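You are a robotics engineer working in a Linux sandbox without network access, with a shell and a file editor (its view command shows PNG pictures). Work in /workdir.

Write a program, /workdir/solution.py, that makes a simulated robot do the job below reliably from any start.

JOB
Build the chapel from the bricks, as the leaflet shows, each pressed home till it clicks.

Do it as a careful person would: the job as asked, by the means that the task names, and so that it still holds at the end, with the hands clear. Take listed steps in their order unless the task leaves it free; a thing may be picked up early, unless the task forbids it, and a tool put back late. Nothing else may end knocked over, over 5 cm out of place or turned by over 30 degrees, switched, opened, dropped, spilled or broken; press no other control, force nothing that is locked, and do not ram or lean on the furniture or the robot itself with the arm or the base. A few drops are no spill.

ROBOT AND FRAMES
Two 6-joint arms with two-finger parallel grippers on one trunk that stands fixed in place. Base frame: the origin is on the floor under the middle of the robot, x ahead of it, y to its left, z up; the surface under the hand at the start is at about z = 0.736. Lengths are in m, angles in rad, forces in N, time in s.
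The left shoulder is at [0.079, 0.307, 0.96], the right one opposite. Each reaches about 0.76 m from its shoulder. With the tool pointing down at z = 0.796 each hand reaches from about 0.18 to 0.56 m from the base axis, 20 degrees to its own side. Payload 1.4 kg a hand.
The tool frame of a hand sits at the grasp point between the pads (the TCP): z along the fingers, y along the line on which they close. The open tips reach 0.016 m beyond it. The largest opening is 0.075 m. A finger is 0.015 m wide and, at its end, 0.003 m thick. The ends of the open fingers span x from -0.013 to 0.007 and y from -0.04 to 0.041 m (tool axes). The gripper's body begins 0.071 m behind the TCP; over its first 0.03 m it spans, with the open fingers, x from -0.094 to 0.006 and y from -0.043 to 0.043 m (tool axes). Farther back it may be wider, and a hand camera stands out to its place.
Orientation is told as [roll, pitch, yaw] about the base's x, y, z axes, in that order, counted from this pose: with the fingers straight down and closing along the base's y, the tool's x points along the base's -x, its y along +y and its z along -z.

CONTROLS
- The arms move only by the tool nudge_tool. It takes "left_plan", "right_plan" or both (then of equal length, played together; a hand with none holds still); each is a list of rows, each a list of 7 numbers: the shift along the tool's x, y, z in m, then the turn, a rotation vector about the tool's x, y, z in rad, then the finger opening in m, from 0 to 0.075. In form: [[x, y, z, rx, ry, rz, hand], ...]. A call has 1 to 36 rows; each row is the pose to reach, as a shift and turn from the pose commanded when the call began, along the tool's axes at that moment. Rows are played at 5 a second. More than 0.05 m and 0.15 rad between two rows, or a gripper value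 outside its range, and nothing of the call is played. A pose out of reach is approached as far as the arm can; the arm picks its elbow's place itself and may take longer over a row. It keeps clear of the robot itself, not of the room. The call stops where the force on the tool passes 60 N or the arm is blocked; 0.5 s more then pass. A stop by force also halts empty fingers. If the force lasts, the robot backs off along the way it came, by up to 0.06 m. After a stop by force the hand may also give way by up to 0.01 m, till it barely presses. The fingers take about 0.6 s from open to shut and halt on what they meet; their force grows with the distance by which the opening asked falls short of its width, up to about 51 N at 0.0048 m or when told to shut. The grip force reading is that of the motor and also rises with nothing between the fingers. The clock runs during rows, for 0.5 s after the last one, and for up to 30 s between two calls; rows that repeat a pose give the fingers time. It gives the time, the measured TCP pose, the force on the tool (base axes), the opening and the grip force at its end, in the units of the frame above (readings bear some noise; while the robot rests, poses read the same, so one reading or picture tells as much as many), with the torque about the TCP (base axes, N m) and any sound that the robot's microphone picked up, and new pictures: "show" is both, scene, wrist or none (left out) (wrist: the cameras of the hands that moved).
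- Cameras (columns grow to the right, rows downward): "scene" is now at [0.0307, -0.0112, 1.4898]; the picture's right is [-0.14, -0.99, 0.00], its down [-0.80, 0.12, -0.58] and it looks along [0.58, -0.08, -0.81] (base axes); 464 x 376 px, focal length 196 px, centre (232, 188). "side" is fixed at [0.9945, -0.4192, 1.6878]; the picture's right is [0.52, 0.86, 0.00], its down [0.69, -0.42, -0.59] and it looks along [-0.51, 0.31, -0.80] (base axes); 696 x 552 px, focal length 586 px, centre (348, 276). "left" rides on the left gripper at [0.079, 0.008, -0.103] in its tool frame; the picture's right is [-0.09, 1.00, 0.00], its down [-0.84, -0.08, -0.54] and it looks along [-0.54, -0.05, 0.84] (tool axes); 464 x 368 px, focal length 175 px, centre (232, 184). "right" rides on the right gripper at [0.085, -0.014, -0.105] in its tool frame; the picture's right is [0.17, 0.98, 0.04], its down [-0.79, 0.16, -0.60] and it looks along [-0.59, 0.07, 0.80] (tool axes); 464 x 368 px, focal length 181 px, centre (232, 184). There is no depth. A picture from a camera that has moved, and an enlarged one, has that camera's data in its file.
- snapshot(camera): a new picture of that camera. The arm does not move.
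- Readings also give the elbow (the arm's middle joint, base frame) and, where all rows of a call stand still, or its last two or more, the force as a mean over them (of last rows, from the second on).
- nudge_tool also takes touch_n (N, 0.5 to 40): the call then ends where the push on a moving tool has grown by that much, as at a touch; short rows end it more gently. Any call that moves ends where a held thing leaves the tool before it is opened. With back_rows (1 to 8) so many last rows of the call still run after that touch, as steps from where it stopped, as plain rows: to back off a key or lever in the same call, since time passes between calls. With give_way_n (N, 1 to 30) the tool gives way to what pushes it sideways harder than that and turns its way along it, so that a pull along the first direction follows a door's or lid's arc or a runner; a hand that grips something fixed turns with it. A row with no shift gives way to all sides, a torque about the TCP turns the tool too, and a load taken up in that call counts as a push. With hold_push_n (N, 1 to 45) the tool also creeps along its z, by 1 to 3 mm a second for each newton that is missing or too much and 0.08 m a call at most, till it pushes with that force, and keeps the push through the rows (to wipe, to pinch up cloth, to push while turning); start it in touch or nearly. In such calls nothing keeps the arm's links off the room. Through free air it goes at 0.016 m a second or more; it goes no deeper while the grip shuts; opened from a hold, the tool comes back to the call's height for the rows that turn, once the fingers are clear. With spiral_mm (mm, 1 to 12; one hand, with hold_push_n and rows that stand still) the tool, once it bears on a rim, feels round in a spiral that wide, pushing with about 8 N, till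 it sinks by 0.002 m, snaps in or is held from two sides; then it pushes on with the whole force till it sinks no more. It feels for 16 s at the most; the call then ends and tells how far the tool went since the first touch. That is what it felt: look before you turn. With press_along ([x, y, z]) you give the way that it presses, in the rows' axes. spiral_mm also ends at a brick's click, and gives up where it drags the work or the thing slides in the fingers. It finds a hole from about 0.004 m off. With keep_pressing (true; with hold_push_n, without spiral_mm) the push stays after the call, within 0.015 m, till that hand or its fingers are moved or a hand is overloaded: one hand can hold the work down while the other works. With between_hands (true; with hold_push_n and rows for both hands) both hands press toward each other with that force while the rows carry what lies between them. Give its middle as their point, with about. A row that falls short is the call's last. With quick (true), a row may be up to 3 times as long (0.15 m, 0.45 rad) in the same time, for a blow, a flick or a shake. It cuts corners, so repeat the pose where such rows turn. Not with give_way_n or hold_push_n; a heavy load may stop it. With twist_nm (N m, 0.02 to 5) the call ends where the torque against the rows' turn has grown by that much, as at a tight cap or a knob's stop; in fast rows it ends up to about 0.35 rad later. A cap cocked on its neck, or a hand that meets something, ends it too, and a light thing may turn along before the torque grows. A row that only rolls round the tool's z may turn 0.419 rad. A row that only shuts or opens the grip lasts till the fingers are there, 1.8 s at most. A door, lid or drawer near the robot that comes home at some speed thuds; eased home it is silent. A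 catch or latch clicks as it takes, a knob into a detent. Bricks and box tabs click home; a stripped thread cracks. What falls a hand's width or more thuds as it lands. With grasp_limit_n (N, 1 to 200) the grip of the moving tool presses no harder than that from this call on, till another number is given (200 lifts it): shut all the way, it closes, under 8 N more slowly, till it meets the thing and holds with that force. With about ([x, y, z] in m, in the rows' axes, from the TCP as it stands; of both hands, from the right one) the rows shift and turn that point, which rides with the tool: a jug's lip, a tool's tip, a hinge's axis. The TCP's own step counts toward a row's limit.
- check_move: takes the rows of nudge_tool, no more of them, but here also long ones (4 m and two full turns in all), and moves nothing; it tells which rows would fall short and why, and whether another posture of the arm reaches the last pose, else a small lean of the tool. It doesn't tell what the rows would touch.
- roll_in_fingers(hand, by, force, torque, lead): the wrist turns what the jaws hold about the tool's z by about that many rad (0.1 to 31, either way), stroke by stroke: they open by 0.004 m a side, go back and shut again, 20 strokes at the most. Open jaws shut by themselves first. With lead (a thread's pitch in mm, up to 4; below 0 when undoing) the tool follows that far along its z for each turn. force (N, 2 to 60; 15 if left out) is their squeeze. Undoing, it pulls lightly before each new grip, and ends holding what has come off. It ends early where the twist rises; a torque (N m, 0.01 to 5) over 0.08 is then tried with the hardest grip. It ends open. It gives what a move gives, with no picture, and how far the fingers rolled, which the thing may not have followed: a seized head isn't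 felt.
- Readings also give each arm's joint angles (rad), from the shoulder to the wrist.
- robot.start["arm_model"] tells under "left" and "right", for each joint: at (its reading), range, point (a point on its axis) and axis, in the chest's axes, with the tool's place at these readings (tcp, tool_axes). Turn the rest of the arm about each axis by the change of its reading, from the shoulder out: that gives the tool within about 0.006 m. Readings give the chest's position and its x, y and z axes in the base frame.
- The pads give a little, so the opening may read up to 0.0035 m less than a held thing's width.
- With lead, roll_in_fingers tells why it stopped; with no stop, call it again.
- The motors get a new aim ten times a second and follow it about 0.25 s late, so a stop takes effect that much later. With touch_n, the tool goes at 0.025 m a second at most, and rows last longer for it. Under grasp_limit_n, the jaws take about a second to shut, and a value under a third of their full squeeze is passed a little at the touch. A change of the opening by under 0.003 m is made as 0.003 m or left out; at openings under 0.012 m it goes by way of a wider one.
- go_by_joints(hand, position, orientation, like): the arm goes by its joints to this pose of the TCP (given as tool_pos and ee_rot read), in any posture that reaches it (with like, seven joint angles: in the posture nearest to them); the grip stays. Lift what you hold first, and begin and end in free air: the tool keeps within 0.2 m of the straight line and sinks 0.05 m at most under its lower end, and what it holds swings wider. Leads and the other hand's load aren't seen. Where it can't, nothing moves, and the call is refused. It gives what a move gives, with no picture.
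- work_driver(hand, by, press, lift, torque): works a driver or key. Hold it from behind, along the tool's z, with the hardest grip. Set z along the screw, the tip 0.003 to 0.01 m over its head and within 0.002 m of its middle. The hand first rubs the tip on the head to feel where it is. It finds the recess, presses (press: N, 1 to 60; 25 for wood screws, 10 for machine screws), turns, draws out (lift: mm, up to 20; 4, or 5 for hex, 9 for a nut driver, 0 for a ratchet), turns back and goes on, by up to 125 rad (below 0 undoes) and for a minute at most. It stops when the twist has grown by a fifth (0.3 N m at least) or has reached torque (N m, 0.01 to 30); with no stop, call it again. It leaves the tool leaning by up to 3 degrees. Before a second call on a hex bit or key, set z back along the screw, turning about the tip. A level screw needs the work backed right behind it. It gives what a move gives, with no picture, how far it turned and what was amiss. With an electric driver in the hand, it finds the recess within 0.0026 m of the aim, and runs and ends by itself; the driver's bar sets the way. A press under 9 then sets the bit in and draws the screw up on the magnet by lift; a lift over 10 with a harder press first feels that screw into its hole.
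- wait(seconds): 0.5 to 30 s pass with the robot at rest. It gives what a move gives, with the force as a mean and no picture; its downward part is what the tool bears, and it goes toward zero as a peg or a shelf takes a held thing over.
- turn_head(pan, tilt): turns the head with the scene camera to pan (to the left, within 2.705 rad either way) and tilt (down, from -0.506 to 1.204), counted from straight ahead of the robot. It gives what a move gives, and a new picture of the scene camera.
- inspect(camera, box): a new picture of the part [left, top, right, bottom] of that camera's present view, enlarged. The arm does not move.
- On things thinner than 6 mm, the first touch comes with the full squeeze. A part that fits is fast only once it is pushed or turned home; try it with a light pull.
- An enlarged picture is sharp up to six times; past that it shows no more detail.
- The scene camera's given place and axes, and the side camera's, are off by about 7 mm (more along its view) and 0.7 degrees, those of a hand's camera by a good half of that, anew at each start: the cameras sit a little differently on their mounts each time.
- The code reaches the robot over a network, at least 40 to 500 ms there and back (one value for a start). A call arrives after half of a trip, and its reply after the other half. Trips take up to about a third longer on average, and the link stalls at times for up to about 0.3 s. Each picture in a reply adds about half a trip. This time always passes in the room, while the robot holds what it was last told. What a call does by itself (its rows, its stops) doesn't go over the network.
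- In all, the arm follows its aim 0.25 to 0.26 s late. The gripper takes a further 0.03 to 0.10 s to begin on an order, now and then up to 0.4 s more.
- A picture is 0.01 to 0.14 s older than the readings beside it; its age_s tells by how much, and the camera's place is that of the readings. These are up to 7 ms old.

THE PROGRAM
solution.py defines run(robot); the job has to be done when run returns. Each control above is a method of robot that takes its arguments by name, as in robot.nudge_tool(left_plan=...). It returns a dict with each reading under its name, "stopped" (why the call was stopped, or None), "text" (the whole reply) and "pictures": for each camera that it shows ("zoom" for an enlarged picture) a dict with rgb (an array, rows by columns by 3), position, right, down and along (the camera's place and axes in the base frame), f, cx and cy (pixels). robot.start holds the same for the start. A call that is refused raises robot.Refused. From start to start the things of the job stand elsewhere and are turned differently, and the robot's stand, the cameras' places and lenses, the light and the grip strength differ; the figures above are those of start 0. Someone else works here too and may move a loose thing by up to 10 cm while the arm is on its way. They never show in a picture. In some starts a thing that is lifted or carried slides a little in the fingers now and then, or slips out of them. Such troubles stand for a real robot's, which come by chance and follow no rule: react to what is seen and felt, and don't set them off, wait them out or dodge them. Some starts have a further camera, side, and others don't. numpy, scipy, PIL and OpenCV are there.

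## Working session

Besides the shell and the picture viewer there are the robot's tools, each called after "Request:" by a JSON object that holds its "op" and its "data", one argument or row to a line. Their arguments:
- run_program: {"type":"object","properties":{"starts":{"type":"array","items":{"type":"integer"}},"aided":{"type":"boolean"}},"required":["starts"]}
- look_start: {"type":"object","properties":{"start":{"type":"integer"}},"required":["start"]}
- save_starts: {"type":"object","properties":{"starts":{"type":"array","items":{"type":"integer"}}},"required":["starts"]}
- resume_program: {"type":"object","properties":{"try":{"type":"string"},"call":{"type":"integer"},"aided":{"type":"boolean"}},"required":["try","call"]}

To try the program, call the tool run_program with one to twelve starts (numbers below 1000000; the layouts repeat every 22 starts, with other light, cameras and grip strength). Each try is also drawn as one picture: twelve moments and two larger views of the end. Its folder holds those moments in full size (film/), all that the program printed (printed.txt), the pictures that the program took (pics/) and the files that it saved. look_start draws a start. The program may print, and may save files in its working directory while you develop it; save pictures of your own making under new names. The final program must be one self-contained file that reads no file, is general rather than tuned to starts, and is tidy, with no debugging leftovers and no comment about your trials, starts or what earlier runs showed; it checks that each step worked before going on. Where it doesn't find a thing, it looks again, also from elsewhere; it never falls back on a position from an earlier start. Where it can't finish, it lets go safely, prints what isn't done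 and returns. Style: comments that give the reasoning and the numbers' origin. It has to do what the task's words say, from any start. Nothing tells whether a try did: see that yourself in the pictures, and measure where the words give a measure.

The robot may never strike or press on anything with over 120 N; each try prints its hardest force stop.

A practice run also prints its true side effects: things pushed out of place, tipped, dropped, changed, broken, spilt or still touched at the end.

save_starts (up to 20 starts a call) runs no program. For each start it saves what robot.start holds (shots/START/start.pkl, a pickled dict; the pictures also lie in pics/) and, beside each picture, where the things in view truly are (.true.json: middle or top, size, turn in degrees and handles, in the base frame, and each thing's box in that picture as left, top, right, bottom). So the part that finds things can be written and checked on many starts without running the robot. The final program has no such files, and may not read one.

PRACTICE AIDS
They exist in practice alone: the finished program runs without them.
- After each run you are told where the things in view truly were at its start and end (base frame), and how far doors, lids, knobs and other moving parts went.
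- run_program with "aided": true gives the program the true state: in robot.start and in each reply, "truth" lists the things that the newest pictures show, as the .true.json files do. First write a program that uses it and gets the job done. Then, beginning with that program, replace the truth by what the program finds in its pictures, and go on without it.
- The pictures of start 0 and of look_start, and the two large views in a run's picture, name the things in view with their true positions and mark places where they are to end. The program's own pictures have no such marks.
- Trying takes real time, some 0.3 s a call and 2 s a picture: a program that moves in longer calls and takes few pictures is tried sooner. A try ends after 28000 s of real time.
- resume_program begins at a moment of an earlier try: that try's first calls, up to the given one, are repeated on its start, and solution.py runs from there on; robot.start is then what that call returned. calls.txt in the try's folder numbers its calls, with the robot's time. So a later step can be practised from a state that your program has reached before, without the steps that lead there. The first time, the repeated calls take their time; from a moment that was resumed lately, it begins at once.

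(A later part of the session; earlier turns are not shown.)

```bash
cd /workdir && cat src/d_arm.py src/e_room.py
```

```text
# ---------------------------------------------------------------- the arms

# The links as robot.start["arm_model"] gives them. Both arms are counted here with the right one's signs.
SIDES = {'left': 1, 'right': -1}
SHOULDER, SHOULDER_OUT = np.array([0.06, 0.3, 0.96]), 0.02
UPPER_ARM, FOREARM, WRIST_LINK = 0.264, np.array([-0.06, 0, 0.245]), 0.074
WRIST_TO_TCP = np.array([0.044, 0, 0.1663])
JOINT_LOW = np.array([-2.58, -1.54, 0.3, -1.536, 0.035, -2.06])   # the elbow is straight at 0.24
JOINT_HIGH = np.array([2.58, 2.06, 3.05, 1.536, 3.107, 2.06])
FINGERS_DOWN = np.diag([-1.0, 1.0, -1.0])
# Leaning the hand by this much puts the grasp point under the wrist, so a press does not bend the wrist.
UPRIGHT = np.arctan2(WRIST_TO_TCP[0], WRIST_TO_TCP[2])
WIDEST = 0.075


def chain(side, joints):
    """The tool's pose at these joint angles, and each joint's axis as a point and a direction."""
    turn, shoulder, elbow, pitch, sway, roll = joints
    links = (((SHOULDER[0], side * SHOULDER[1], SHOULDER[2]), (0, 0, 1), turn),
             ((SHOULDER_OUT, 0, 0), (0, 1, 0), shoulder),
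             ((0, 0, UPPER_ARM), (0, 1, 0), elbow),
             (FOREARM, (0, 1, 0), pitch - np.pi),
             ((0, 0, -WRIST_LINK), (-1, 0, 0), sway - np.pi / 2),
             ((0, 0, 0), (0, 0, -1), roll))
    frame, axes = np.eye(4), []
    for place, axis, angle in links:
        frame = frame @ pose(place, np.multiply(axis, angle))
        axes.append((frame[:3, 3], frame[:3, :3] @ axis))
    return frame @ pose(turn=FINGERS_DOWN) @ pose(WRIST_TO_TCP), axes


def solve(side, tool):
    """The joint angles for a tool pose, and how much farther the arm could stretch (below 0: too far)."""
    wrist = apply(tool, -WRIST_TO_TCP) - SHOULDER * (1, side, 1)
    turn = np.arctan2(wrist[1], wrist[0])
    hand = flat(0, 0, 0, -turn)[:3, :3] @ tool[:3, :3] @ FINGERS_DOWN
    pitch = np.arctan2(hand[0, 2], hand[2, 2])
    out = np.hypot(wrist[0], wrist[1]) - SHOULDER_OUT + WRIST_LINK * np.sin(pitch)
    up = wrist[2] + WRIST_LINK * np.cos(pitch)
    fore = norm(FOREARM)
    bend = np.arccos(np.clip((out ** 2 + up ** 2 - UPPER_ARM ** 2 - fore ** 2) / (2 * UPPER_ARM * fore), -1, 1))
    shoulder = np.arctan2(out, up) - np.arctan2(fore * np.sin(bend), UPPER_ARM + fore * np.cos(bend))
    elbow = bend - np.arctan2(FOREARM[0], FOREARM[2])
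    joints = (turn, shoulder, elbow, pitch - shoulder - elbow + np.pi,
              np.pi / 2 + np.arcsin(np.clip(hand[1, 2], -1, 1)), -np.arctan2(hand[1, 0], hand[1, 1]))
    return np.array(joints), UPPER_ARM + fore - np.hypot(out, up)


def jacobian(axes, point):
    """How a point that rides with the tool shifts and turns, per joint."""
    return np.array([np.concatenate([np.cross(axis, point - at), axis]) for at, axis in axes]).T


# A finger's outline as the hand's camera shows it, in tool axes with y counted from the pad: from the
# root of the slanted far edge round the tip to the root of the straight near edge.
FINGER_OUTLINE = np.array([(-35.8, 0, -30), (-16.6, 0, 1.6), (-1.6, 0, 17.6), (5.5, 1.7, 16), (6, 2.8, 14.5),
                           (5.9, 7.6, -12.2), (6, 12.8, -25)]) / 1000
FINGER_BODY = np.array([(0, 0, 16), (6, 0, 16), (6, 3, 16), (0, 3, 16), (-16.6, 0, 1.6), (-54, 0, -60),
                        (6, 0, -60), (6, 27, -60), (-54, 27, -60)]) / 1000
FINGERS = {side: Solid(FINGER_BODY * (1, side, 1)) for side in (-1, 1)}
TIP = np.array([0.003, 0, 0.016])   # midway between the fingers' very ends


def finger_edges(opening):
    """Edge samples of both fingers' outlines; the fingers are darker than anything behind them."""
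    rows = []
    for side in (-1, 1):
        corners = (FINGER_OUTLINE + (0, opening / 2, 0)) * (1, side, 1)
        for a, b in zip(corners, corners[1:]):
            count = max(3, int(norm(b - a) / 0.001))
            rows += [(*(a + (b - a) * (k + 0.5) / count), *(b - a) / norm(b - a), -side, 1) for k in range(count)]
    return np.array(rows)


class Arm:
    """One arm: where its tool truly is, what its camera sees, and moves that allow for the joints' friction."""

    # Friction keeps each joint this far (rad) behind its aim, by the way it runs; refined from the readings.
    USUAL_LAGS = {-1: np.array([8, 32, 19, 18, 17, 15]) / 1000, 1: np.array([8, 26, 18, 18, 17, 15]) / 1000}
    # A joint has to run at least this far for its lag to be the same every time.
    RUN_UP = np.array([0.012, 0.025, 0.025, 0.025, 0.025, 0.025])
    LIFTING = np.array([0, 1, 1, 1, 0, 0], bool)   # the joints that move the tool straight up and down
    STIFFNESS = np.array([80.0, 80.0, 80.0, 10.0, 10.0, 10.0])   # N m per rad

    def __init__(self, robot, name, room):
        self.robot, self.name, self.side, self.room = robot, name, SIDES[name], room
        self.forget()
        self.lags = {way: lags.copy() for way, lags in self.USUAL_LAGS.items()}
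        self.aim = None            # the joint angles last commanded; None after a call that ended early
        self.opening = WIDEST
        self.note(robot.start)
        self.lens = robot.start['pictures'][name]
        self.mount = self.told_mount = inverse(chain(self.side, self.joints)[0]) @ View(self.lens).frame
        self.knows_fingers = False

    def forget(self):
        self.error = np.zeros(9)   # the six joints' zero errors and the shoulder's shift
        self.sightings = []

    def listen(self, reply):
        """A brick clicks as it goes home and pops as it comes loose."""
        heard = reply.get('heard') or ''
        if heard: log('    heard', repr(heard))  #D
        self.room.clicks_due = max(self.room.clicks_due + heard.count('pop') - heard.count('click'), 0)
        return reply

    def note(self, reply):
        self.reply = self.listen(reply)
        turn = Rotation.from_euler('xyz', reply[self.name + '_ee_rot']).as_matrix() @ FINGERS_DOWN
        self.joints = solve(self.side, pose(reply[self.name + '_tool_pos'], turn))[0]
        self.width = reply[self.name + '_width']
        return reply

    def tool_at(self, joints):
        return shifted(chain(self.side, joints + self.error[:6])[0], self.error[6:])

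    @property
    def tool(self):
        return self.tool_at(self.joints)

    @property
    def camera(self):
        return self.tool @ self.mount

    def joints_for(self, tool):
        return solve(self.side, shifted(tool, -self.error[6:]))[0] - self.error[:6]

    def radius(self, points):
        """How far points are from the upright axis that the arm turns about."""
        return norm(points[..., :2] - SHOULDER[:2] * (1, self.side) - self.error[6:8])

    def outward(self, points):
        away = (points - SHOULDER * (1, self.side, 1) - self.error[6:]) * (1, 1, 0)
        return away / norm(away)[..., None]

    def reaches(self, tool, spare=0.004):
        """Whether the pose is in reach, with room in every joint for the lag and the run-up."""
        joints, slack = solve(self.side, shifted(tool, -self.error[6:]))
        joints = joints - self.error[:6]
        return slack > spare and (joints > JOINT_LOW + 0.08).all() and (joints < JOINT_HIGH - 0.08).all()

    def joints_near(self, tool, inward=0.0):
        """Joint angles for a pose, drawn toward the arm's axis by inward or as far as it takes to reach it."""
        for _ in range(20):
            joints, slack = solve(self.side, shifted(tool, -self.error[6:] - inward * self.outward(tool[:3, 3])))
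            if slack > 0.002:
                break
            inward += 0.0025 - slack
        return np.clip(joints - self.error[:6], JOINT_LOW + 0.05, JOINT_HIGH - 0.05)

    # ------------------------------------------------------------ seeing

    def look(self, point, reach):
        """An enlarged picture that shows at least reach on every side of a point in the room."""
        lens, point = self.lens, apply(inverse(self.camera), point)
        size = np.array(lens['rgb'].shape[1::-1], float)
        depth = max(point[2], 0.03)
        half = size / 2 * np.clip(reach / depth * lens['f'] / (size[1] / 2), 1 / 5.5, 1)
        middle = np.clip(lens['f'] * point[:2] / depth + (lens['cx'], lens['cy']), half, size - half)
        box = np.concatenate([middle - half, middle + half]).tolist()
        for _ in range(3):   # after a fast move the arm creeps on for a while, and a picture is older than its pose
            view = View(self.listen(self.robot.inspect(camera=self.name, box=box))['pictures']['zoom'])
            crept = norm(view.frame[:3, 3] - (chain(self.side, self.joints)[0] @ self.told_mount)[:3, 3])
            if crept > .0008: log('    crept', crept * 1000)  #D
            self.joints = solve(self.side, view.frame @ inverse(self.told_mount))[0]
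            if crept < 0.002:
                break
        return view

    def blinds(self, opening=None):
        """The fingers as things that hide others, in the camera's frame."""
        half = (self.width if opening is None else opening) / 2
        return [(FINGERS[side], inverse(self.mount) @ pose((0, side * half, 0)), 0.001) for side in (-1, 1)]

    def find_own_fingers(self):
        """Fits the open fingers' outline, which tells how the camera truly sits on its bracket."""
        view, rows = self.look(self.tool[:3, 3], 0.046), finger_edges(self.width)
        told, tries = inverse(self.told_mount), []
        for lift in (-0.006, 0, 0.006):
            frame = shifted(told, lift * told[:3, 3] / norm(told[:3, 3]))
            scores = view.slide(rows, frame, 30, 2)
            shift = np.array(np.unravel_index(scores.argmax(), scores.shape))[::-1] - 30
            frame = shifted(frame, np.append(shift * 2 * frame[2, 3] / view.f, 0))
            frame = view.refine(rows, frame, [0.004] * 3 + [0.007] * 3, prior=told)
            tries.append((view.quality(rows, frame), frame))
        quality, frame = max(tries, key=lambda attempt: attempt[0])
        if quality > 0.75:
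            self.mount = inverse(frame)
        return quality > 0.75

    def learn(self, seen, known, doubt):
        """Refits the arm's errors to one more sighting: a pose in the camera's frame that is known in the room.

        doubt holds the uncertainty of the known pose: three shifts and three turns, in the room's axes.
        """
        self.sightings.append((self.joints, self.mount @ seen, known, np.array(doubt)))
        usual = np.array([0.02, 0.025, 0.025, 0.04, 0.04, 0.05, 0.02, 0.02, 0.015])
        for _ in range(3):
            matrix, vector = np.diag(usual ** -2), -self.error / usual ** 2
            for joints, relative, truth, spread in self.sightings[-60:]:
                tool, axes = chain(self.side, joints + self.error[:6])
                placed = tool @ relative
                miss = np.concatenate([truth[:3, 3] - placed[:3, 3] - self.error[6:], turn_of(truth @ inverse(placed))])
                rates = np.hstack([jacobian(axes, placed[:3, 3]), np.eye(6, 3)])
                weight = spread ** -2 / (1 + (miss / spread / 4) ** 2)
                matrix, vector = matrix + rates.T @ (rates * weight[:, None]), vector + rates.T @ (weight * miss)
            self.error = self.error + np.linalg.solve(matrix, vector)

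    # ------------------------------------------------------------ moving

    def jump(self, joints):
        """Commands an absolute pose, after which the aim is known again."""
        tool = chain(self.side, joints)[0]
        angles = Rotation.from_matrix(tool[:3, :3] @ FINGERS_DOWN).as_euler('xyz')
        self.note(self.robot.go_by_joints(hand=self.name, position=tool[:3, 3].tolist(), orientation=angles.tolist()))
        self.aim = None if self.reply['stopped'] else np.array(joints, float)

    def play(self, path, opening=None, **options):
        """Commands a path of joint angles, one row each or more where a step is too long for a row."""
        if self.aim is None:
            self.jump(self.joints)
        if opening is not None:
            self.opening = float(np.clip(opening, 0, WIDEST))
        steps = [(self.aim, chain(self.side, self.aim)[0])]
        for joints in np.clip(path, JOINT_LOW, JOINT_HIGH):
            start, count = steps[-1][0], 1
            while True:
                between = [start + (joints - start) * (k + 1) / count for k in range(count)]
                frames = [steps[-1][1]] + [chain(self.side, angles)[0] for angles in between]
                moves = [inverse(a) @ b for a, b in zip(frames, frames[1:])]
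                excess = max(max(norm(move[:3, 3]) / 0.047, norm(turn_of(move)) / 0.13) for move in moves)
                if excess <= 1:
                    break
                count = max(count + 1, int(count * excess))
            steps += zip(between, frames[1:])
        while len(steps) > 1:
            rows, back = [], inverse(steps[0][1])
            for _, frame in steps[1:37]:
                turn = turn_of(back @ frame)
                if norm(turn) > 1.6:   # beyond this, rotation vectors differ by more than the turns between them
                    break
                rows.append([*(back @ frame)[:3, 3].tolist(), *turn.tolist(), self.opening])
            steps = steps[len(rows):]
            self.note(self.robot.nudge_tool(**{self.name + '_plan': rows}, **options))
            self.aim = steps[0][0]
            if self.reply['stopped'] or 'out of reach' in self.reply['text']:
                self.aim = None
                break
        return self.reply

    def lag(self, way):
        return way * np.where(way > 0, self.lags[1], self.lags[-1])

    def descent(self, landing, back, ways=1, moving=True):
        """Aims that lift the tool and bring it down to the joint angles landing from the offset back.

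        Each joint ends by running steadily one way, so it trails its aim by the same angle each time, which
        is added to the aims. That repeats to within a millimetre, where small corrections in place would
        stick and jump. The sideways joints take their run-up first, in the directions ways; those that
        are not in moving keep their aims in the middle of their play, so friction holds them.
        Also returns each joint's run.
        """
        drop = (landing - self.joints_near(shifted(self.tool_at(landing), back))) * self.LIFTING
        across = ways * self.RUN_UP * (moving & ~self.LIFTING)
        drop_lag, across_lag = self.lag(np.sign(drop)), self.lag(np.sign(across))
        raised = landing - drop + self.lag(-np.sign(drop))
        aims = [np.where(self.LIFTING, raised, self.joints)] * 2
        if across.any():
            aims += [raised - across + self.lag(-np.sign(across))] * 2
            aims += [raised - across * share + across_lag for share in (0.6, 0.3)]
        aims += [landing - drop * share + drop_lag - across * rest + across_lag
                 for share, rest in ((1, 0.1), (0.75, 0), (0.5, 0), (0.25, 0))]
        return aims, drop + across

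    def ease_onto(self, tool):
        """Comes down to a pose in free air, and learns the lags from where the joints stop."""
< truncated lines 279-437 >
...half
        if width <= length or crosswise:
            # On a brick the fingers stay above the studs beside its place; on a thin piece, just off the ground.
            thin = shape.height == THIN or shape.sloped and quarter % 2
            lowest = 0.0013 if thin else 0.0058 if shape.sloped or lean > UPRIGHT else 0.0075
            middle = (0.003 if shape.sloped and not thin else 0, 0, lowest + tip_overhang(lean))
            reach = -0.002 if lean < 0.7 else min(0.010 - length, 0.0)   # at full stretch, take the near end
            hand = flat(*middle, quarter * np.pi / 2) @ hand_pose((reach, 0, 0), 0, lean)
            grasps.append(Grasp(hand, 2 * width, min(2 * width + 0.02, WIDEST), lean))
    return grasps


def chapel_grasps(built, lean):
    """The ways to hold the base plate with so many pieces on it."""
    if built > 1:   # by the topmost piece, as near to the middle as that reaches
        shape, _, slot = CHAPEL[built - 1]
        inward = np.clip(inverse(slot)[0, 3], 0.01 - shape.half[0], shape.half[0] - 0.01)
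        return [grasp._replace(hand=slot @ pose((inward, 0, 0)) @ grasp.hand)
                for grasp in grasps_of(shape, lean) if abs(grasp.hand[1, 1]) > 0.5]
    if lean <= 0:   # the fingers' slanted edges would come down on the studs
        return []
    # The plate is too wide for the hand, so it is pinched by two studs that lie diagonally, clear of the tile.
    across = np.sqrt(2) * PITCH
    # Each fingertip comes down on the plate midway between four studs; leaning shifts its outline back.
    tip = (0.005 * lean - 0.0026, 0, tip_overhang(lean) - 0.001)
    return [Grasp(flat(0, built * PITCH, THIN, heading) @ hand_pose(tip, 0, lean),
                  across + 2 * STUD_RADIUS, 2 * across - 0.0035, lean) for heading in np.pi / 4 * np.arange(1, 8, 2)]


def facing(arm, grasp, spot, swing):
    """The pose of a piece at spot that has the hand which holds it heading outward, but for swing."""
    heading = np.arctan2(*arm.outward(spot)[1::-1]) + swing
    return flat(*spot, heading - np.arctan2(-grasp.hand[0, 1], grasp.hand[1, 1]))


def can_take(arm, frame, grasp, boxes):
    tool = frame @ grasp.hand
    return all(fits(arm, shifted(tool, UP * lift), grasp.opening, boxes) for lift in (0, LOOK_HEIGHT))


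def can_build(arm, place, grasp):
    """Whether the arm can hover over a place and press on it, with aims that then lie far beneath the tool."""
    tool = place @ grasp.hand
    if not (arm.reaches(tool, 0.01) and arm.reaches(shifted(tool, UP * HOVER_HEIGHT), 0.006)):
        return False
    joints, hand = arm.joints_for(tool), hand_balls(arm, grasp.width + 0.016)
    pressing = joints + arm.pushing(-UP * PRESS_LIMIT, place[:3, 3], joints)
    return all(ROBOT_BODY.gap(carried(chain(arm.side, angles)[0], hand)) > 0.015 for angles in (joints, pressing))


def same_places(step):
    """A step's place on the base plate, in each turn that looks the same."""
    return [step.slot @ flat(0, 0, 0, turn) for turn in np.arange(0, 2 * np.pi - 0.1, step.shape.period)]


# ---------------------------------------------------------------- the table and what to move where

class Piece:
    def __init__(self, shape, colour, frame):
        self.shape, self.colour, self.frame = shape, colour, frame
        self.name = f'{colour} {shape.name}'
        self.surveyed = True   # the pose is the head's, not a hand's


def named(sightings, stock):
    """Pieces from sightings; stock lists the (shape, colour) that should be there, and each is given out once."""
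    misses = np.array([[colour_miss(seen.colour, colour) ** 2 - 30 * seen.quality if seen.shape is shape else 1e6
                        for shape, colour in stock] for seen in sightings]).reshape(-1, len(stock))
    return [Piece(*stock[b], flat(*sightings[a].frame[:2, 3], TABLE, yaw_of(sightings[a].frame))) for a, b in zip(*linear_sum_assignment(misses)) if misses[a, b] < 60]


class Room:
    """What is known of the table, and the plans that follow from it."""

    def __init__(self):
        self.arms = []
        self.outline = None    # the table's corners
        self.leaflet = []      # as a box, if one is seen
        self.plate = None      # the base plate, as a Piece
        self.loose = []
        self.built = 0         # how many of the chapel's pieces are home
        self.clicks_due = 0    # how many pieces on their studs have yet to click

    def boxes(self, without=(), site=None, ahead=0):
        """The obstacles; with site and ahead, as they will be so many steps on, with the chapel standing about there."""
        boxes = [box_of(piece.shape, piece.frame) for piece in self.loose if piece not in without]
        if self.plate not in without:
            site = self.plate.frame if site is None else site
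            boxes += [box_of(shape, site @ slot, 0.004 * min(ahead, 4)) for shape, slot in chapel_parts(self.built + ahead)]
        # The table itself is set 12 mm low, as the fingertips have to come right down to it.
        return Boxes(boxes + self.leaflet + [(pose((0.5, 0, TABLE - 0.112)), (1, 1, 0.1))])

    def queue(self):
        """For each step still to do, the loose piece that it will use, or None."""
        pieces = []
        for shape, colour, _ in CHAPEL[self.built:]:
            pieces.append(next((p for p in self.loose if (p.shape, p.colour) == (shape, colour) and p not in pieces), None))
        return pieces

    def direct(self, frame, step, site, boxes):
        """The ways, as (effort, arm, grasp, slot), to take a piece that lies at frame and press it home."""
        for arm, grasp in product(self.arms, grasps_of(step.shape)):
            if arm.radius(frame[:3, 3]) < 0.56 and can_take(arm, frame, grasp, boxes):
                for slot in same_places(step):
                    if can_build(arm, site @ slot, grasp):
                        rolls = [abs(arm.joints_for(at @ grasp.hand)[5]) for at in (frame, site @ slot)]
                        yield 0.3 * rolls[0] + rolls[1] + 5 * arm.radius(site[:3, 3]), arm, grasp, slot

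    def at_its_turn(self, piece, site):
        """The step that a piece is for, and the obstacles as they will be then."""
        queue = self.queue()
        turn = queue.index(piece)
        return CHAPEL[self.built + turn], self.boxes(queue[:turn + 1], site, turn)

    def is_handy(self, piece, site):
        step, boxes = self.at_its_turn(piece, site)
        return any(self.direct(piece.frame, step, site, boxes))

    def holds(self, piece, frame, boxes):
        """The ways, as (arm, grasp), to take a piece that lies at frame just to carry it; the most upright first."""
        arms = sorted(self.arms, key=lambda arm: arm.radius(frame[:3, 3]))
        for lean, arm in product(CARRY_LEANS, arms):
            grasps = chapel_grasps(self.built, lean) if piece is self.plate else grasps_of(piece.shape, lean, True)
            grasps.sort(key=lambda grasp: grasp.width)
            for grasp in grasps + [grasp._replace(opening=grasp.width + 0.01) for grasp in grasps]:
                if arm.radius(frame[:3, 3]) < 0.74 and can_take(arm, frame, grasp, boxes):
                    yield arm, grasp

    def free_spots(self, piece, site):
        """Places on the table with room about them, the best for setting this piece down first."""
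        spots = np.array(list(product(np.arange(0.24, 0.58, 0.02), np.arange(-0.64, 0.65, 0.02), [TABLE])))
        spots = spots[[cv2.pointPolygonTest(self.outline, (x, y), True) > 0.08 for x, y, _ in spots]]
        room = np.min([norm(spots - other.frame[:3, 3]) - other.shape.radius for other in self.loose if other is not piece]
                      + [off_plate(frame, spots) - 0.01 for frame in (site, self.plate.frame)], axis=0) - piece.shape.radius
        radius = np.min([arm.radius(spots) for arm in self.arms], axis=0)
        cost = (norm(spots - piece.frame[:3, 3]) + 5 * np.maximum(0.05 - room, 0)
                + 2 * np.maximum(0.17 - norm(spots - site[:3, 3]), 0) + 2 * np.maximum(np.abs(radius - 0.38) - 0.07, 0))
        return spots[[k for k in np.argsort(cost) if room[k] > 0.022 and 0.24 < radius[k] < 0.51]]

    def detour(self, piece, site):
        """(arm, grasp, pose) that carries a piece to where it is handy for building; None if there is none."""
        now = self.boxes([piece])
        step, then = self.at_its_turn(piece, site)
        holds = list(islice(self.holds(piece, piece.frame, now), 5))
        builders = [arm for arm in self.arms if any(can_build(arm, site @ slot, grasp) for slot in same_places(step)
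                                                    for grasp in grasps_of(step.shape))]
        spots = [spot for spot in self.free_spots(piece, site) if any(arm.radius(spot) < 0.51 for arm in builders)]
        for spot, (arm, grasp), swing in product(spots[:60], holds, SWINGS):
            frame = facing(arm, grasp, spot, swing)
            # The piece will not come down just there, so the spot has to serve a little off as well.
            if can_take(arm, frame, grasp, now) and all(any(self.direct(frame @ off, step, site, then)) for off in ASTRAY):
                return arm, grasp, frame
        return None

    def strokes(self, piece, arm):
        """Straight shifts over the table that bring a piece nearer or into the open; the best first."""
        others = Boxes([box_of(other.shape, other.frame) for other in self.loose + [self.plate] if other is not piece] + self.leaflet)
        points, inward, ranked = carried(piece.frame, underside(piece.shape)), -arm.outward(piece.frame[:3, 3]), []
        for length, bend in product((0.05, 0.08, 0.12), np.radians(np.arange(-120, 121, 20))):
            stroke = length * flat(0, 0, 0, bend)[:3, :3] @ inward
            gaps = [others.gap(points + (*stroke * share, 0)) for share in np.linspace(0, 1, 11)]
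            end = piece.frame[:3, 3] + stroke
            if min(gaps) >= min(gaps[0], 0.012) and gaps[-1] > 0.025 and cv2.pointPolygonTest(self.outline, tuple(end[:2]), True) > 0.06:
                # A narrow brick tips over unless it is drawn lengthwise.
                tipping = abs(stroke @ piece.frame[:3, 1]) * (piece.shape.half[1] < PITCH / 2)
                ranked.append((max(arm.radius(end), 0.6) - min(gaps[-1], 0.05) + 0.2 * length + 0.7 * tipping, stroke))
        return [stroke for _, stroke in sorted(ranked, key=lambda entry: entry[0])]

    def rake(self, piece):
        """(arm, hand, stroke) that draws a piece along with the shut fingertips on its top; None if there is none.

        Leaning by over 50 degrees, the hand would set its camera on the table. Rolled onto its side it
        can lean further, which adds 5 cm to its reach, but it cannot grasp then.
        """
        boxes, shape = self.boxes([piece]), piece.shape
        top = apply(piece.frame, shape.studs.mean(axis=0) if len(shape.studs) else UP * shape.top)
        options = [(arm, stroke) for arm in self.arms if arm.radius(top) < 0.79 for stroke in self.strokes(piece, arm)[:4]]
        # Pressed beyond its middle, the piece is less apt to tip toward the robot.
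        for beyond, (arm, stroke) in product((0.4 * shape.half.min(), 0, -0.005, -0.01), options):
            outward = arm.outward(top)
            for lean, twist, swing in product(np.radians([40, 50, 55, 60, 65]), np.radians([90, -90, 70, -70]), (0.25, -0.2, 0.7)):
                tool = hand_pose(top + beyond * outward, np.arctan2(outward[1], outward[0]) + swing * np.sign(twist), lean, twist)
                shifts = [0.025 * UP] + [stroke * share for share in np.linspace(0, 1, 6)]
                if all(fits(arm, shifted(tool, by), 0, boxes, 0.008, spare=0.002) for by in shifts):
                    return arm, inverse(piece.frame) @ tool, stroke
        return None

    def spot_for(self, arm):
        """Any free pose on the table to which the arm can bring the piece that it holds; None if there is none."""
        boxes = self.boxes([arm.piece])
        for spot, swing in product(self.free_spots(arm.piece, self.plate.frame), SWINGS):
            frame = facing(arm, arm.grasp, spot, swing)
            if can_take(arm, frame, arm.grasp, boxes):
                return frame
        return None

    def in_the_way(self, site, margin=0.016):
        return [piece for piece in self.loose
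                if off_plate(site, np.pad(footprint(piece.shape, piece.frame), ((0, 0), (0, 1)))).min() < margin]

    def suits(self, site, which=any):
        """Whether any, or all, of the arms can do each of the remaining steps with the base plate at site."""
        return all(which(any(can_build(arm, site @ slot, grasp) for slot in same_places(step) for grasp in grasps_of(step.shape))
                         for arm in self.arms) for step in CHAPEL[self.built:][::-1])

    def plate_carry(self, site):
        """(arm, grasp, pose) that carries the base plate to site, once that is cleared. Or None."""
        boxes = self.boxes([self.plate] + self.in_the_way(site))
        ways_round = (site,) if self.built else (site, site @ flat(0, 0, 0, np.pi))
        return next(((arm, grasp, frame) for arm, grasp in self.holds(self.plate, self.plate.frame, boxes)
                     for frame in ways_round if can_take(arm, frame, grasp, boxes)), None)

    def choose_site(self):
        """Where to build: if possible within reach of both arms, so that no piece has to be handed over."""
        here, wanted = self.plate.frame, self.queue()
        # Both arms reach all of a chapel that faces the robot from some 0.31 to 0.39 m ahead.
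        best, ranked = flat(0.345, 0, TABLE, -np.pi / 2), [(0, here)]
        for x, y, turn in product(np.arange(-0.015, 0.1, 0.015), np.arange(-0.3, 0.31, 0.02), np.radians(np.arange(-45, 46, 15))):
            site = shifted(best, (x, y, 0)) @ flat(0, 0, 0, turn + np.pi * (self.built > 0 and here[1, 0] > 0))
            blocking = self.in_the_way(site)
            inside = min(cv2.pointPolygonTest(self.outline, tuple(corner), True) for corner in footprint(BASE, site))
            if inside > 0.02 and all(piece in wanted for piece in blocking):   # spare bricks stay where they are
                ranked.append((1 + len(blocking) + 15 * np.hypot(x, y) + abs(turn), site))
        sites = [site for _, site in sorted(ranked, key=lambda entry: entry[0])]
        drifts = [flat(x, y, 0, 0) for x, y in product((-0.011, 0.011), repeat=2)]   # building drags the plate about
        for which, site in product((all, any), sites[:500]):
            if all(self.suits(drift @ site, which) for drift in drifts) and (site is here or self.plate_carry(site)):
                return site
        return None


# How far from its aim a thing may come to lie when it is set down.
ASTRAY = (flat(0.005, 0.005, 0, 0.06), flat(-0.005, -0.005, 0, -0.06))


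def off_plate(site, points):
    """How far points lie outside the base plate's outline, if it were at site."""
    return (np.abs(apply(inverse(site), points)[:, :2]) - BASE.half).max(axis=1)
```

```bash
cd /workdir && sed -n 275,330p src/d_arm.py; sed -n 1,120p src/e_room.py
```

```text
        return aims, drop + across

    def ease_onto(self, tool):
        """Comes down to a pose in free air, and learns the lags from where the joints stop."""
        landing = self.joints_near(tool)
        aims, run = self.descent(landing, UP * 0.016)
        way = np.sign(run)
        self.play(aims + [landing - run * self.LIFTING * share + self.lag(way) for share in (0.1, 0, 0)])
        if self.aim is not None:
            trailing = (self.aim - self.joints) * way
            for sign, lags in self.lags.items():
                # A joint that is far off its usual lag has been held up by something else than friction.
                telling = (run * sign > 0.01) & (np.abs(trailing / self.USUAL_LAGS[sign] - 1) < 0.6)
                lags += 0.3 * (trailing - lags) * telling

    def sink(self, by):
        """Goes on down after ease_onto. No joint turns round, so the lags stay as they are."""
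        drop = (self.joints_near(shifted(self.tool, -UP * by)) - self.joints) * self.LIFTING
        self.play([self.aim + drop * share for share in (0.3, 0.6, 0.85, 1, 1)])

    def follow(self, path, opening=None, pace=1.0):
        """Runs straight, in joint angles, to each point of path, with every running joint's aim leading by its lag.

        The row that takes up the slack before each leg also keeps the trailing arm from cutting the corner.
        pace is the most that a joint turns in a row.
        """
        aims, start = [], self.joints
        for end in path:
            lead = self.lag(np.sign(end - start) * (np.abs(end - start) > 0.003))
            if lead.any():
                aims += list(np.linspace(start, end, 2 + int(np.abs(end - start).max() / pace)) + lead)
                start = end
        return self.play(aims + aims[-1:] * 2 or [start], opening)

    def glide(self, tool, opening=None):
        """Goes gently and straight to a pose nearby."""
        return self.follow([self.joints_near(tool)], opening, 0.05)

    def pushing(self, force, point, joints):
        """How far the joints' aims have to lead for the hand to push with force at a point in the room."""
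        axes = chain(self.side, joints + self.error[:6])[1]
        return jacobian(axes, point - self.error[6:])[:3].T @ force / self.STIFFNESS

    def grip(self, opening, rows=1, **options):
        if self.aim is None:
            self.jump(self.joints)
        return self.play([self.aim] * rows, opening, **options)

    def wait(self, seconds=0.5):
        return self.note(self.robot.wait(seconds=seconds))


# ---------------------------------------------------------------- keeping clear of things

# Plans are made in the head camera's picture of the room, raised or lowered till the table is this high.
# How each arm truly stands to that picture, its height included, it learns from its own camera.
TABLE = 0.74


class Boxes:
    """Obstacles, each given as the pose of its middle and its half sizes."""

    def __init__(self, boxes):
        backs = np.array([inverse(frame)[:3] for frame, _ in boxes])
        self.turns, self.shifts = backs[:, :, :3].transpose(0, 2, 1), backs[:, None, :, 3]
        self.halves = np.array([half for _, half in boxes])[:, None]

    def gap(self, balls):
        """The narrowest gap to any of the balls, which are rows of middle and radius."""
        beyond = np.abs(balls[:, :3] @ self.turns + self.shifts) - self.halves
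        return (norm(np.maximum(beyond, 0)) + np.minimum(beyond.max(axis=2), 0) - balls[:, 3]).min()


def box_of(shape, frame, wider=0):
    return frame @ pose(UP * shape.top / 2), (*shape.half + wider, shape.top / 2)


def carried(frame, balls):
    return np.column_stack([apply(frame, balls[:, :3]), balls[:, 3]])


def underside(shape):
    """Points all over a shape's underside, as balls of no size."""
    x, y = (np.linspace(-half, half, int(half / 0.008) + 2) for half in shape.half)
    return np.array([(u, v, 0, 0) for u in x for v in y])


# The beam that carries the arms, and the arms' feet, as far out as check_move keeps the hand from them.
ROBOT_BODY = Boxes([(pose((0, 0, 0.75)), (0.156, 0.46, 0.105))]
                   + [(pose((SHOULDER[0], side * SHOULDER[1], 0.9)), (0.05, 0.05, 0.1)) for side in (-1, 1)])
# Balls that cover a finger (y counted from its pad) and the gripper's body; in tool axes, in mm.
FINGER_BALLS = np.array([(2, 1.5, 13, 4), (1, 3, 1, 5), (-11, 2, 1, 5), (0, 4, -13, 6), (-18, 3, -13, 6),
                         (-3, 8, -30, 10), (-26, 6, -30, 10), (-8, 13, -52, 14), (-38, 11, -52, 14),
                         (-74, 10, -64, 16)]) / 1000
GRIPPER_BALLS = np.array([(-72, -22, -86, 24), (-72, 22, -86, 24), (-16, -22, -86, 24), (-16, 22, -86, 24),
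                          (-44, 0, -115, 36), (-44, 0, -165, 42), (20, 0, -130, 12), (55, 0, -125, 12)]) / 1000


def hand_balls(arm, opening):
    """The fingers, the gripper and its camera, whose housing lies 2 cm behind the lens; in tool axes."""
    finger = FINGER_BALLS + (0, opening / 2, 0, 0)
    return np.vstack([finger, finger * (1, -1, 1, 1), GRIPPER_BALLS, (*apply(arm.mount, (0, 0, -0.02)), 0.019)])


def clearance(arm, joints, hand, boxes):
    """How clear the arm is, at these joint angles, of the boxes and of the robot's own body."""
    tool, axes = chain(arm.side, joints + arm.error[:6])
    elbow, pitch, wrist = (axes[joint][0] for joint in (2, 3, 4))
    links = [wrist + 0.05 * axes[4][1], wrist - 0.05 * axes[4][1]] + [pitch + (elbow - pitch) * k / 4 for k in range(4)]
    balls = np.vstack([carried(tool, hand), np.column_stack([links, np.full(6, 0.04)])])
    # The robot guards its body by the readings, not by where the hand truly is.
    own = ROBOT_BODY.gap(carried(chain(arm.side, joints)[0], hand)) - 0.006
    return min(boxes.gap(balls + (*arm.error[6:], 0)), own)


def fits(arm, tool, opening, boxes, margin=0.006, spare=0.004):
    return arm.reaches(tool, spare) and clearance(arm, arm.joints_for(tool), hand_balls(arm, opening), boxes) > margin


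def find_route(arm, goal, hand, boxes):
    """Joint angles that lead up, across and down to goal; as low and short as is clear. Or None."""
    ends = (arm.tool, goal)
    lowest = [(carried(end, hand)[:, 2] - hand[:, 3]).min() - TABLE for end in ends]
    first, last = arm.joints, arm.joints_for(goal)
    # Under way the hand strays up to a centimetre from its path; at the ends it may be closer to things.
    at_ends = [min(clearance(arm, joints, hand, boxes) - 0.003, 0.012) for joints in (first, last)]
    for height, pull in sorted(product(np.arange(0.02, 0.27, 0.02), (0, 0.07, 0.14)), key=sum):
        corners = [arm.joints_near(shifted(end, UP * max(height - low, 0)), pull) for end, low in zip(ends, lowest)]
        legs = ((corners[0], corners[1], 0.016), (first, corners[0], at_ends[0]), (last, corners[1], at_ends[1]))
        if all(clearance(arm, a + (b - a) * share, hand, boxes) > margin for a, b, margin in legs
               for share in np.linspace(1, 0, 2 + int(np.abs(b - a).max() / 0.04))):
            return corners + [last]
    return None


# ---------------------------------------------------------------- how to hold things

# hand is the tool's pose in the piece's frame; width is what the fingers shut on, opening what they come with.
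Grasp = namedtuple('Grasp', 'hand width opening lean')
LOOK_HEIGHT = 0.04     # from this far above a grasp the open fingers clear the loose bricks
HOVER_HEIGHT = 0.034   # a brick held this far above its place clears the studs of its neighbour
PRESS_LIMIT = 52       # a push fit takes up to 38 N and the friction eats up to 15 N; calls stop at 60 N
# Leaning the hand outward lengthens the reach; standing it up keeps its camera off the robot's body.
CARRY_LEANS = (UPRIGHT, *np.radians([25, 0, 33, -12, 40, 45, 50]))
SWINGS = np.radians([0, 40, -40, 80, -80])


def hand_pose(tip, heading, lean=UPRIGHT, twist=0):
    """The tool's pose with the fingertips at tip, leaning toward heading, the way its camera looks."""
    return (flat(*tip, heading) @ pose(turn=(0, -lean, 0)) @ pose(turn=(0, 0, twist))
            @ pose(turn=FINGERS_DOWN) @ pose(-TIP))


def tip_overhang(lean):
    """How far the fingers' lowest corner lies below TIP, as found by touching the table."""
    return 0.004 * abs(np.sin(lean)) + 0.0007 * np.cos(lean)


def grasps_of(shape, lean=UPRIGHT, crosswise=False):
    """The ways to hold an upright piece by its long sides; with crosswise, by its ends too."""
    grasps = []
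    for quarter in range(4):
        length, width = shape.half[::-1] if quarter % 2 else shape.half
        if width <= length or crosswise:
            # On a brick the fingers stay above the studs beside its place; on a thin piece, just off the ground.
            thin = shape.height == THIN or shape.sloped and quarter % 2
            lowest = 0.0013 if thin else 0.0058 if shape.sloped or lean > UPRIGHT else 0.0075
            middle = (0.003 if shape.sloped and not thin else 0, 0, lowest + tip_overhang(lean))
            reach = -0.002 if lean < 0.7 else min(0.010 - length, 0.0)   # at full stretch, take the near end
            hand = flat(*middle, quarter * np.pi / 2) @ hand_pose((reach, 0, 0), 0, lean)
```

```bash
cd /workdir && cat src/f_hand.py
```

```text
# ---------------------------------------------------------------- taking and setting down

class Mishap(Exception):
    """Something is not as planned. The builder then looks at the table again and plans anew."""


class Hand(Arm):
    """An arm with what it holds, and its moves about the room."""

    def __init__(self, robot, name, room):
        super().__init__(robot, name, room)
        self.piece = self.grasp = None
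        self.held = None       # the held piece's pose in the camera's frame
        self.measured = None   # that pose, and how well it fitted, when it was last measured in full
        # Out to the side, where the arm hides nothing from the head and is out of the other one's way.
        self.home = hand_pose((0.13, self.side * 0.62, 0.99), self.side * 1.35, 0.3)

    def parts_of(self, piece):
        return chapel_parts(self.room.built) if piece is self.room.plate else [(piece.shape, np.eye(4))]

    def check(self):
        """Raises if the last call ended early or the fingers have lost their piece."""
        if self.piece and self.width < self.grasp.width - 0.007:
            lost, self.piece = self.piece, None
            raise Mishap(f'the {lost.name} slipped out of the {self.name} hand')
        if self.aim is None:
            raise Mishap(f'the {self.name} arm stopped short: {self.reply["stopped"]}')

    def travel(self, goal, opening=None):
        hand = hand_balls(self, max(self.width, opening or 0))
        if self.piece:
            hand = np.vstack([hand, carried(self.mount @ self.held, underside(self.piece.shape))])
        route = find_route(self, goal, hand, self.room.boxes([self.piece]))
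        if route is None:
            raise Mishap(f'the {self.name} arm finds no clear way')
        self.follow(route, opening)
        self.check()

    def park(self):
        if norm(self.tool[:3, 3] - self.home[:3, 3]) > 0.07:
            self.travel(self.home)

    def rise(self, by=LOOK_HEIGHT):
        self.glide(shifted(self.tool, UP * by))

    def get_bearings(self):
        """Learns the arm's errors from two looks at the base plate, with the hand well above the table."""
        plate, parts = self.room.plate.frame, chapel_parts(self.room.built)
        outward = self.outward(plate[:3, 3])
        for swing in (0, -0.5 * self.side):
            heading = np.arctan2(outward[1], outward[0]) + swing
            tools = (hand_pose(plate[:3, 3] + UP * 0.13 - outward * back, heading, lean)
                     for back in (0.06, 0.03, 0, 0.1, 0.14, 0.18, 0.22, 0.26, 0.3, 0.34) for lean in (UPRIGHT, 0))
            tool = next((tool for tool in tools if self.radius(tool[:3, 3]) < 0.46 and fits(self, tool, WIDEST, self.room.boxes(), 0.02)), None)
            if tool is None:
                continue
            self.travel(tool, WIDEST)
            self.wait()
            if not self.knows_fingers:
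                self.knows_fingers = self.find_own_fingers()
            view = self.look(plate[:3, 3], 0.09 + 0.12 * norm(plate[:3, 3] - self.camera[:3, 3]))
            seen, quality = locate_widely(view, parts, inverse(self.camera) @ plate, self.blinds())
            log('bearings', self.name, self.knows_fingers, quality, six(inverse(plate) @ self.camera @ seen)); shot(view, 'cal', (parts, seen, self.blinds()))  #D
            if quality > 0.7:
                self.learn(seen, plate, (0.004, 0.004, 0.002, 0.006, 0.006, 0.01))
        if not (self.sightings and self.knows_fingers):
            raise Mishap(f'the {self.name} camera does not make out the base plate and the fingers')

    def sight(self, piece, radius, learn=False):
        """Finds a piece within radius of where it is thought to be."""
        view = self.look(apply(piece.frame, piece.shape.middle), piece.shape.radius + radius + 0.012)
        parts, guess, spread = self.parts_of(piece), inverse(self.camera) @ piece.frame, (0.008, 0.008, 0.004, 0.02, 0.02, 0.1)
        eye = inverse(guess)[:3, 3]
        if radius > 0.008:
            seen, quality = (locate_on_studs if piece is self.room.plate else locate)(
                view, parts, guess, radius, spread, blinds=self.blinds(), turns=(-0.1, 0, 0.1), lifts=(-0.006, 0, 0.006))
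        elif eye[2] > 0.5 * norm(eye):
            seen, quality = locate(view, parts, guess, radius, spread, blinds=self.blinds(), keep=2)
        else:   # seen flatter than 30 degrees, a piece shows too little of its top to tell its distance
            seen, quality = track(view, parts, guess, radius, self.blinds())
        log('  sight', piece.name, quality, six(inverse(piece.frame) @ self.camera @ seen)); shot(view, 'sight', (parts, seen, self.blinds()))  #D
        if quality < (0.68 if radius > 0.008 else 0.5) or tilt_of(self.camera @ seen) > 0.15:
            raise Mishap(f'the {piece.name} is not where it was seen')
        if learn and piece.surveyed:
            self.learn(seen, piece.frame, (0.004, 0.004, 0.002, 0.015, 0.015, 0.04))
        piece.frame, piece.surveyed = levelled(self.camera @ seen), False

    def look_at_held(self):
        return self.look(apply(self.camera @ self.held, self.piece.shape.middle), self.piece.shape.radius + 0.015)

    def measure_held(self, view):
        """Measures how the piece sits in the fingers. It can only slide in the pads' plane and turn in it."""
        pads, blinds = inverse(self.mount) @ pose(TIP / 2), self.blinds()
        own = inverse(pads) @ self.held
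        parts = [(shape, own @ frame) for shape, frame in self.parts_of(self.piece)]

        def support(fit):
            return view.support(seen_edges(parts, fit[0], 0.0012, blinds), fit[0])

        best = locate(view, parts, pads, 0.003, (0.002, 0.002, 0.002, 0.003, 0.006, 0.003), blinds=blinds, keep=1)
        if best[1] < 0.8:
            turns = (-0.06, 0, 0.06) if self.piece is self.room.plate else (0,)   # round studs can roll between the pads
            slid = max((locate(view, parts, pads @ pose(turn=(0, tip, 0)), 0.008, (0.005, 0.002, 0.005, 0.003, 0.1, 0.003),
                               turns, blinds=blinds) for tip in np.linspace(-0.36, 0.36, 7)), key=support)
            if slid[1] > best[1] + 0.05 and support(slid) > support(best):
                best = slid
        log('  held', best[1], six(inverse(pads) @ best[0])); shot(view, 'held', (parts, best[0], blinds))  #D
        if best[1] < 0.55:
            raise Mishap(f'the {self.piece.name} is not seen in the fingers')
        self.held = best[0] @ own
        self.measured = self.held, best[1]

    def has_slid(self, view, blinds=()):
        """Follows the piece's outline, which is steadier than measuring anew, and tells if that is not enough."""
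        self.held, quality = track(view, self.parts_of(self.piece), self.held, 0.0016, self.blinds() + list(blinds))
        self.qh = quality  #D
        return norm((self.held - self.measured[0])[:3, 3]) > 0.0007 or quality < 0.75 * self.measured[1]

    def see_held(self):
        view = self.look_at_held()
        if self.has_slid(view):
            log('  SLID', self.qh, self.measured[1], six(inverse(self.measured[0]) @ self.held))  #D
            self.held = self.measured[0]
            self.measure_held(view)

    def settle_on(self, piece, hand, lengthwise, sideways):
        """Comes to the pose hand, given in the piece's frame, to within these bounds.

        It tries 7 mm higher up, which is clear of any studs, and only then goes on down.
        """
        trim = UP * 0.007
        for attempt in range(10):
            self.ease_onto(shifted(piece.frame @ hand, trim))
            self.check()
            self.sight(piece, 0.006)
            miss = apply(self.tool, TIP) - apply(piece.frame @ hand, TIP)
            trim = trim - (miss - UP * 0.007) * max(0.6 / (attempt + 1), 0.3)
            across = miss @ self.tool[:3, 1]
            along = norm((miss - across * self.tool[:3, 1])[:2])
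            log('  miss', along * 1000, across * 1000, miss[2] * 1000)  #D
            if along < lengthwise and abs(across) < sideways and miss[2] > 0:
                self.sink(miss[2])
                return self.check()
        raise Mishap(f'the {self.name} hand does not settle on the {piece.name}')

    def take(self, piece, grasp):
        """Picks a piece up. False if a close look shows that it has to be held some other way."""
        log('take', self.name, piece.name, piece.frame[:2, 3] * 1000, 'lean', np.degrees(grasp.lean), 't', self.reply['t'])  #D
        self.travel(shifted(piece.frame @ grasp.hand, UP * LOOK_HEIGHT), grasp.opening)
        self.sight(piece, 0.02, learn=True)
        if not can_take(self, piece.frame, grasp, self.room.boxes([piece])):
            return False
        lengthwise = 0.0015 if piece is self.room.plate else 0.003 if grasp.lean == UPRIGHT else 0.005
        self.settle_on(piece, grasp.hand, lengthwise, 0.2 * (grasp.opening - grasp.width) + 0.0005)
        off = inverse(self.tool) @ piece.frame @ grasp.hand
        self.grip(0, 3)
        self.piece, self.grasp = piece, grasp
        # Shutting squares the piece up between the pads.
        self.held = inverse(self.mount) @ pose(off[:3, 3] * (1, 0, 1), turn_of(off) * (0, 1, 0)) @ inverse(grasp.hand)
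        self.measured = self.held, 1
        log('  width', self.width * 1000, six(off))  #D
        self.check()
        self.rise()
        self.check()
        self.measure_held(self.look_at_held())
        return True

    def rake(self, piece, hand, stroke):
        """Draws a piece over the table with the shut fingertips on its top; the pads grip better than the table."""
        log('rake', self.name, piece.name, piece.frame[:2, 3] * 1000, stroke * 1000, 't', self.reply['t'])  #D
        self.travel(shifted(piece.frame @ hand, UP * 0.025), 0)
        self.sight(piece, 0.02, learn=True)
        tool, path = self.tool_at(self.joints_near(piece.frame @ hand)), []
        for share in np.linspace(0, 1, 5):
            joints = self.joints_near(shifted(tool, stroke * share))
            # 2.5 N is more than the joints' friction can take away at full stretch.
            path.append(joints + self.pushing(-2.5 * UP, apply(tool, TIP) + stroke * share, joints))
        self.follow([self.joints_near(shifted(tool, UP * 0.012)), self.joints_for(tool)] + path[:1], pace=0.03)
        shot(self.look(apply(self.tool, TIP), .05), 'rake'); log('  touch', apply(inverse(piece.frame) @ self.tool, TIP) * 1000, apply(hand, TIP) * 1000)  #D
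        self.follow(path, pace=0.05)
        shot(self.look(apply(self.tool, TIP), .05), 'rake')  #D
        piece.frame = shifted(piece.frame, (self.tool[:3, 3] - tool[:3, 3]) * (1, 1, 0))
        self.rise(0.03)
        self.check()
        self.sight(piece, 0.02)

    def bear_down(self, point, forces):
        """Presses straight down at a point with these forces, one a row. The big joints' friction is added."""
        leads = [self.pushing(-force * UP, point, self.joints) for force in forces]
        self.play([self.joints + lead + self.lag(np.sign(lead)) * (0, 1, 1, 0, 0, 0) for lead in leads])

    def ease_off(self, point, force):
        self.bear_down(point, np.multiply((0.6, 0.3, 0.05, 0), force) if self.aim is not None else (0,))

    def press_on_top(self, piece, grasp):
        """Presses on a built piece with the shut fingertips, till no click is due. They pass on no twist."""
        shape = piece.shape
        point = shape.studs.mean(axis=0) if len(shape.studs) else UP * shape.top
        hand = shifted(grasp.hand, point - apply(grasp.hand, TIP))
        self.travel(shifted(piece.frame @ hand, UP * 0.025))
        self.grip(0, 3)
        self.sight(piece, 0.008)
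        self.settle_on(piece, hand, 0.002, 0.0015)
        for force in (8, 20, 32, 43, PRESS_LIMIT):
            self.bear_down(apply(piece.frame, point), (force - 7, force - 3, force, force))
            log('  top', force, self.reply[self.name + '_wrist_force'], self.room.clicks_due, apply(inverse(piece.frame) @ self.tool, TIP) * 1000); shot(self.look(apply(self.tool, TIP), .05), 'top')  #D
            if not self.room.clicks_due or self.aim is None:
                break
        self.ease_off(apply(piece.frame, point), force)
        self.rise()

    def bringing(self, frame):
        """The tool's pose that brings the held piece to frame."""
        return frame @ inverse(self.mount @ self.held)

    def release(self, opening):
        self.piece = None
        self.play([self.joints] * 3, opening)
        self.rise()
        self.check()

    def clutter(self, frame):
        """The length of sharp edges, but for those of known things, where the held piece is to come down."""
        shape, back = self.piece.shape, inverse(self.camera)
        view = self.look(frame[:3, 3], shape.radius + 0.02)
        scale = view.f / apply(back, frame[:3, 3])[2]
        spot = grown(silhouette(view, shape, back @ frame), round(0.004 * scale))
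        known = [(shape, self.held)] + [part[:2] for part in self.blinds()]
        for piece in [self.room.plate] + self.room.loose:
            known += [(part, back @ piece.frame @ slot) for part, slot in self.parts_of(piece) if piece is not self.piece]
        hidden = np.zeros(spot.shape, np.uint8)
        for solid, own in known:
            silhouette(view, solid, own, hidden)
        steep = np.hypot(*view.slopes(0.8)).max(axis=2) > 0.25
        shot(view, 'spot', ([(shape, np.eye(4))], back @ frame, [(s, o, 0) for s, o in known]))  #D
        return (steep & spot & ~grown(hidden, round(0.006 * scale))).sum() / 3 / scale   # such an edge is 3 pixels wide

    def set_down(self, frame):
        piece = self.piece
        log('set down', piece.name, frame[:2, 3] * 1000)  #D
        self.travel(self.bringing(shifted(frame, UP * LOOK_HEIGHT)))
        self.see_held()
        clutter = self.clutter(frame)
        log('  clutter', clutter * 1000)  #D
        if clutter > 0.03:
            raise Mishap(f'something lies where the {piece.name} was to be set down')
        # Aiming 4 mm low makes sure that the piece stands before it is let go; the soft arm then presses with some 2 N.
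        self.glide(self.bringing(shifted(frame, -UP * 0.004)))
        self.check()
        piece.frame = levelled(self.camera @ self.held)
        self.release(self.grasp.opening)
        self.sight(piece, 0.01)
```

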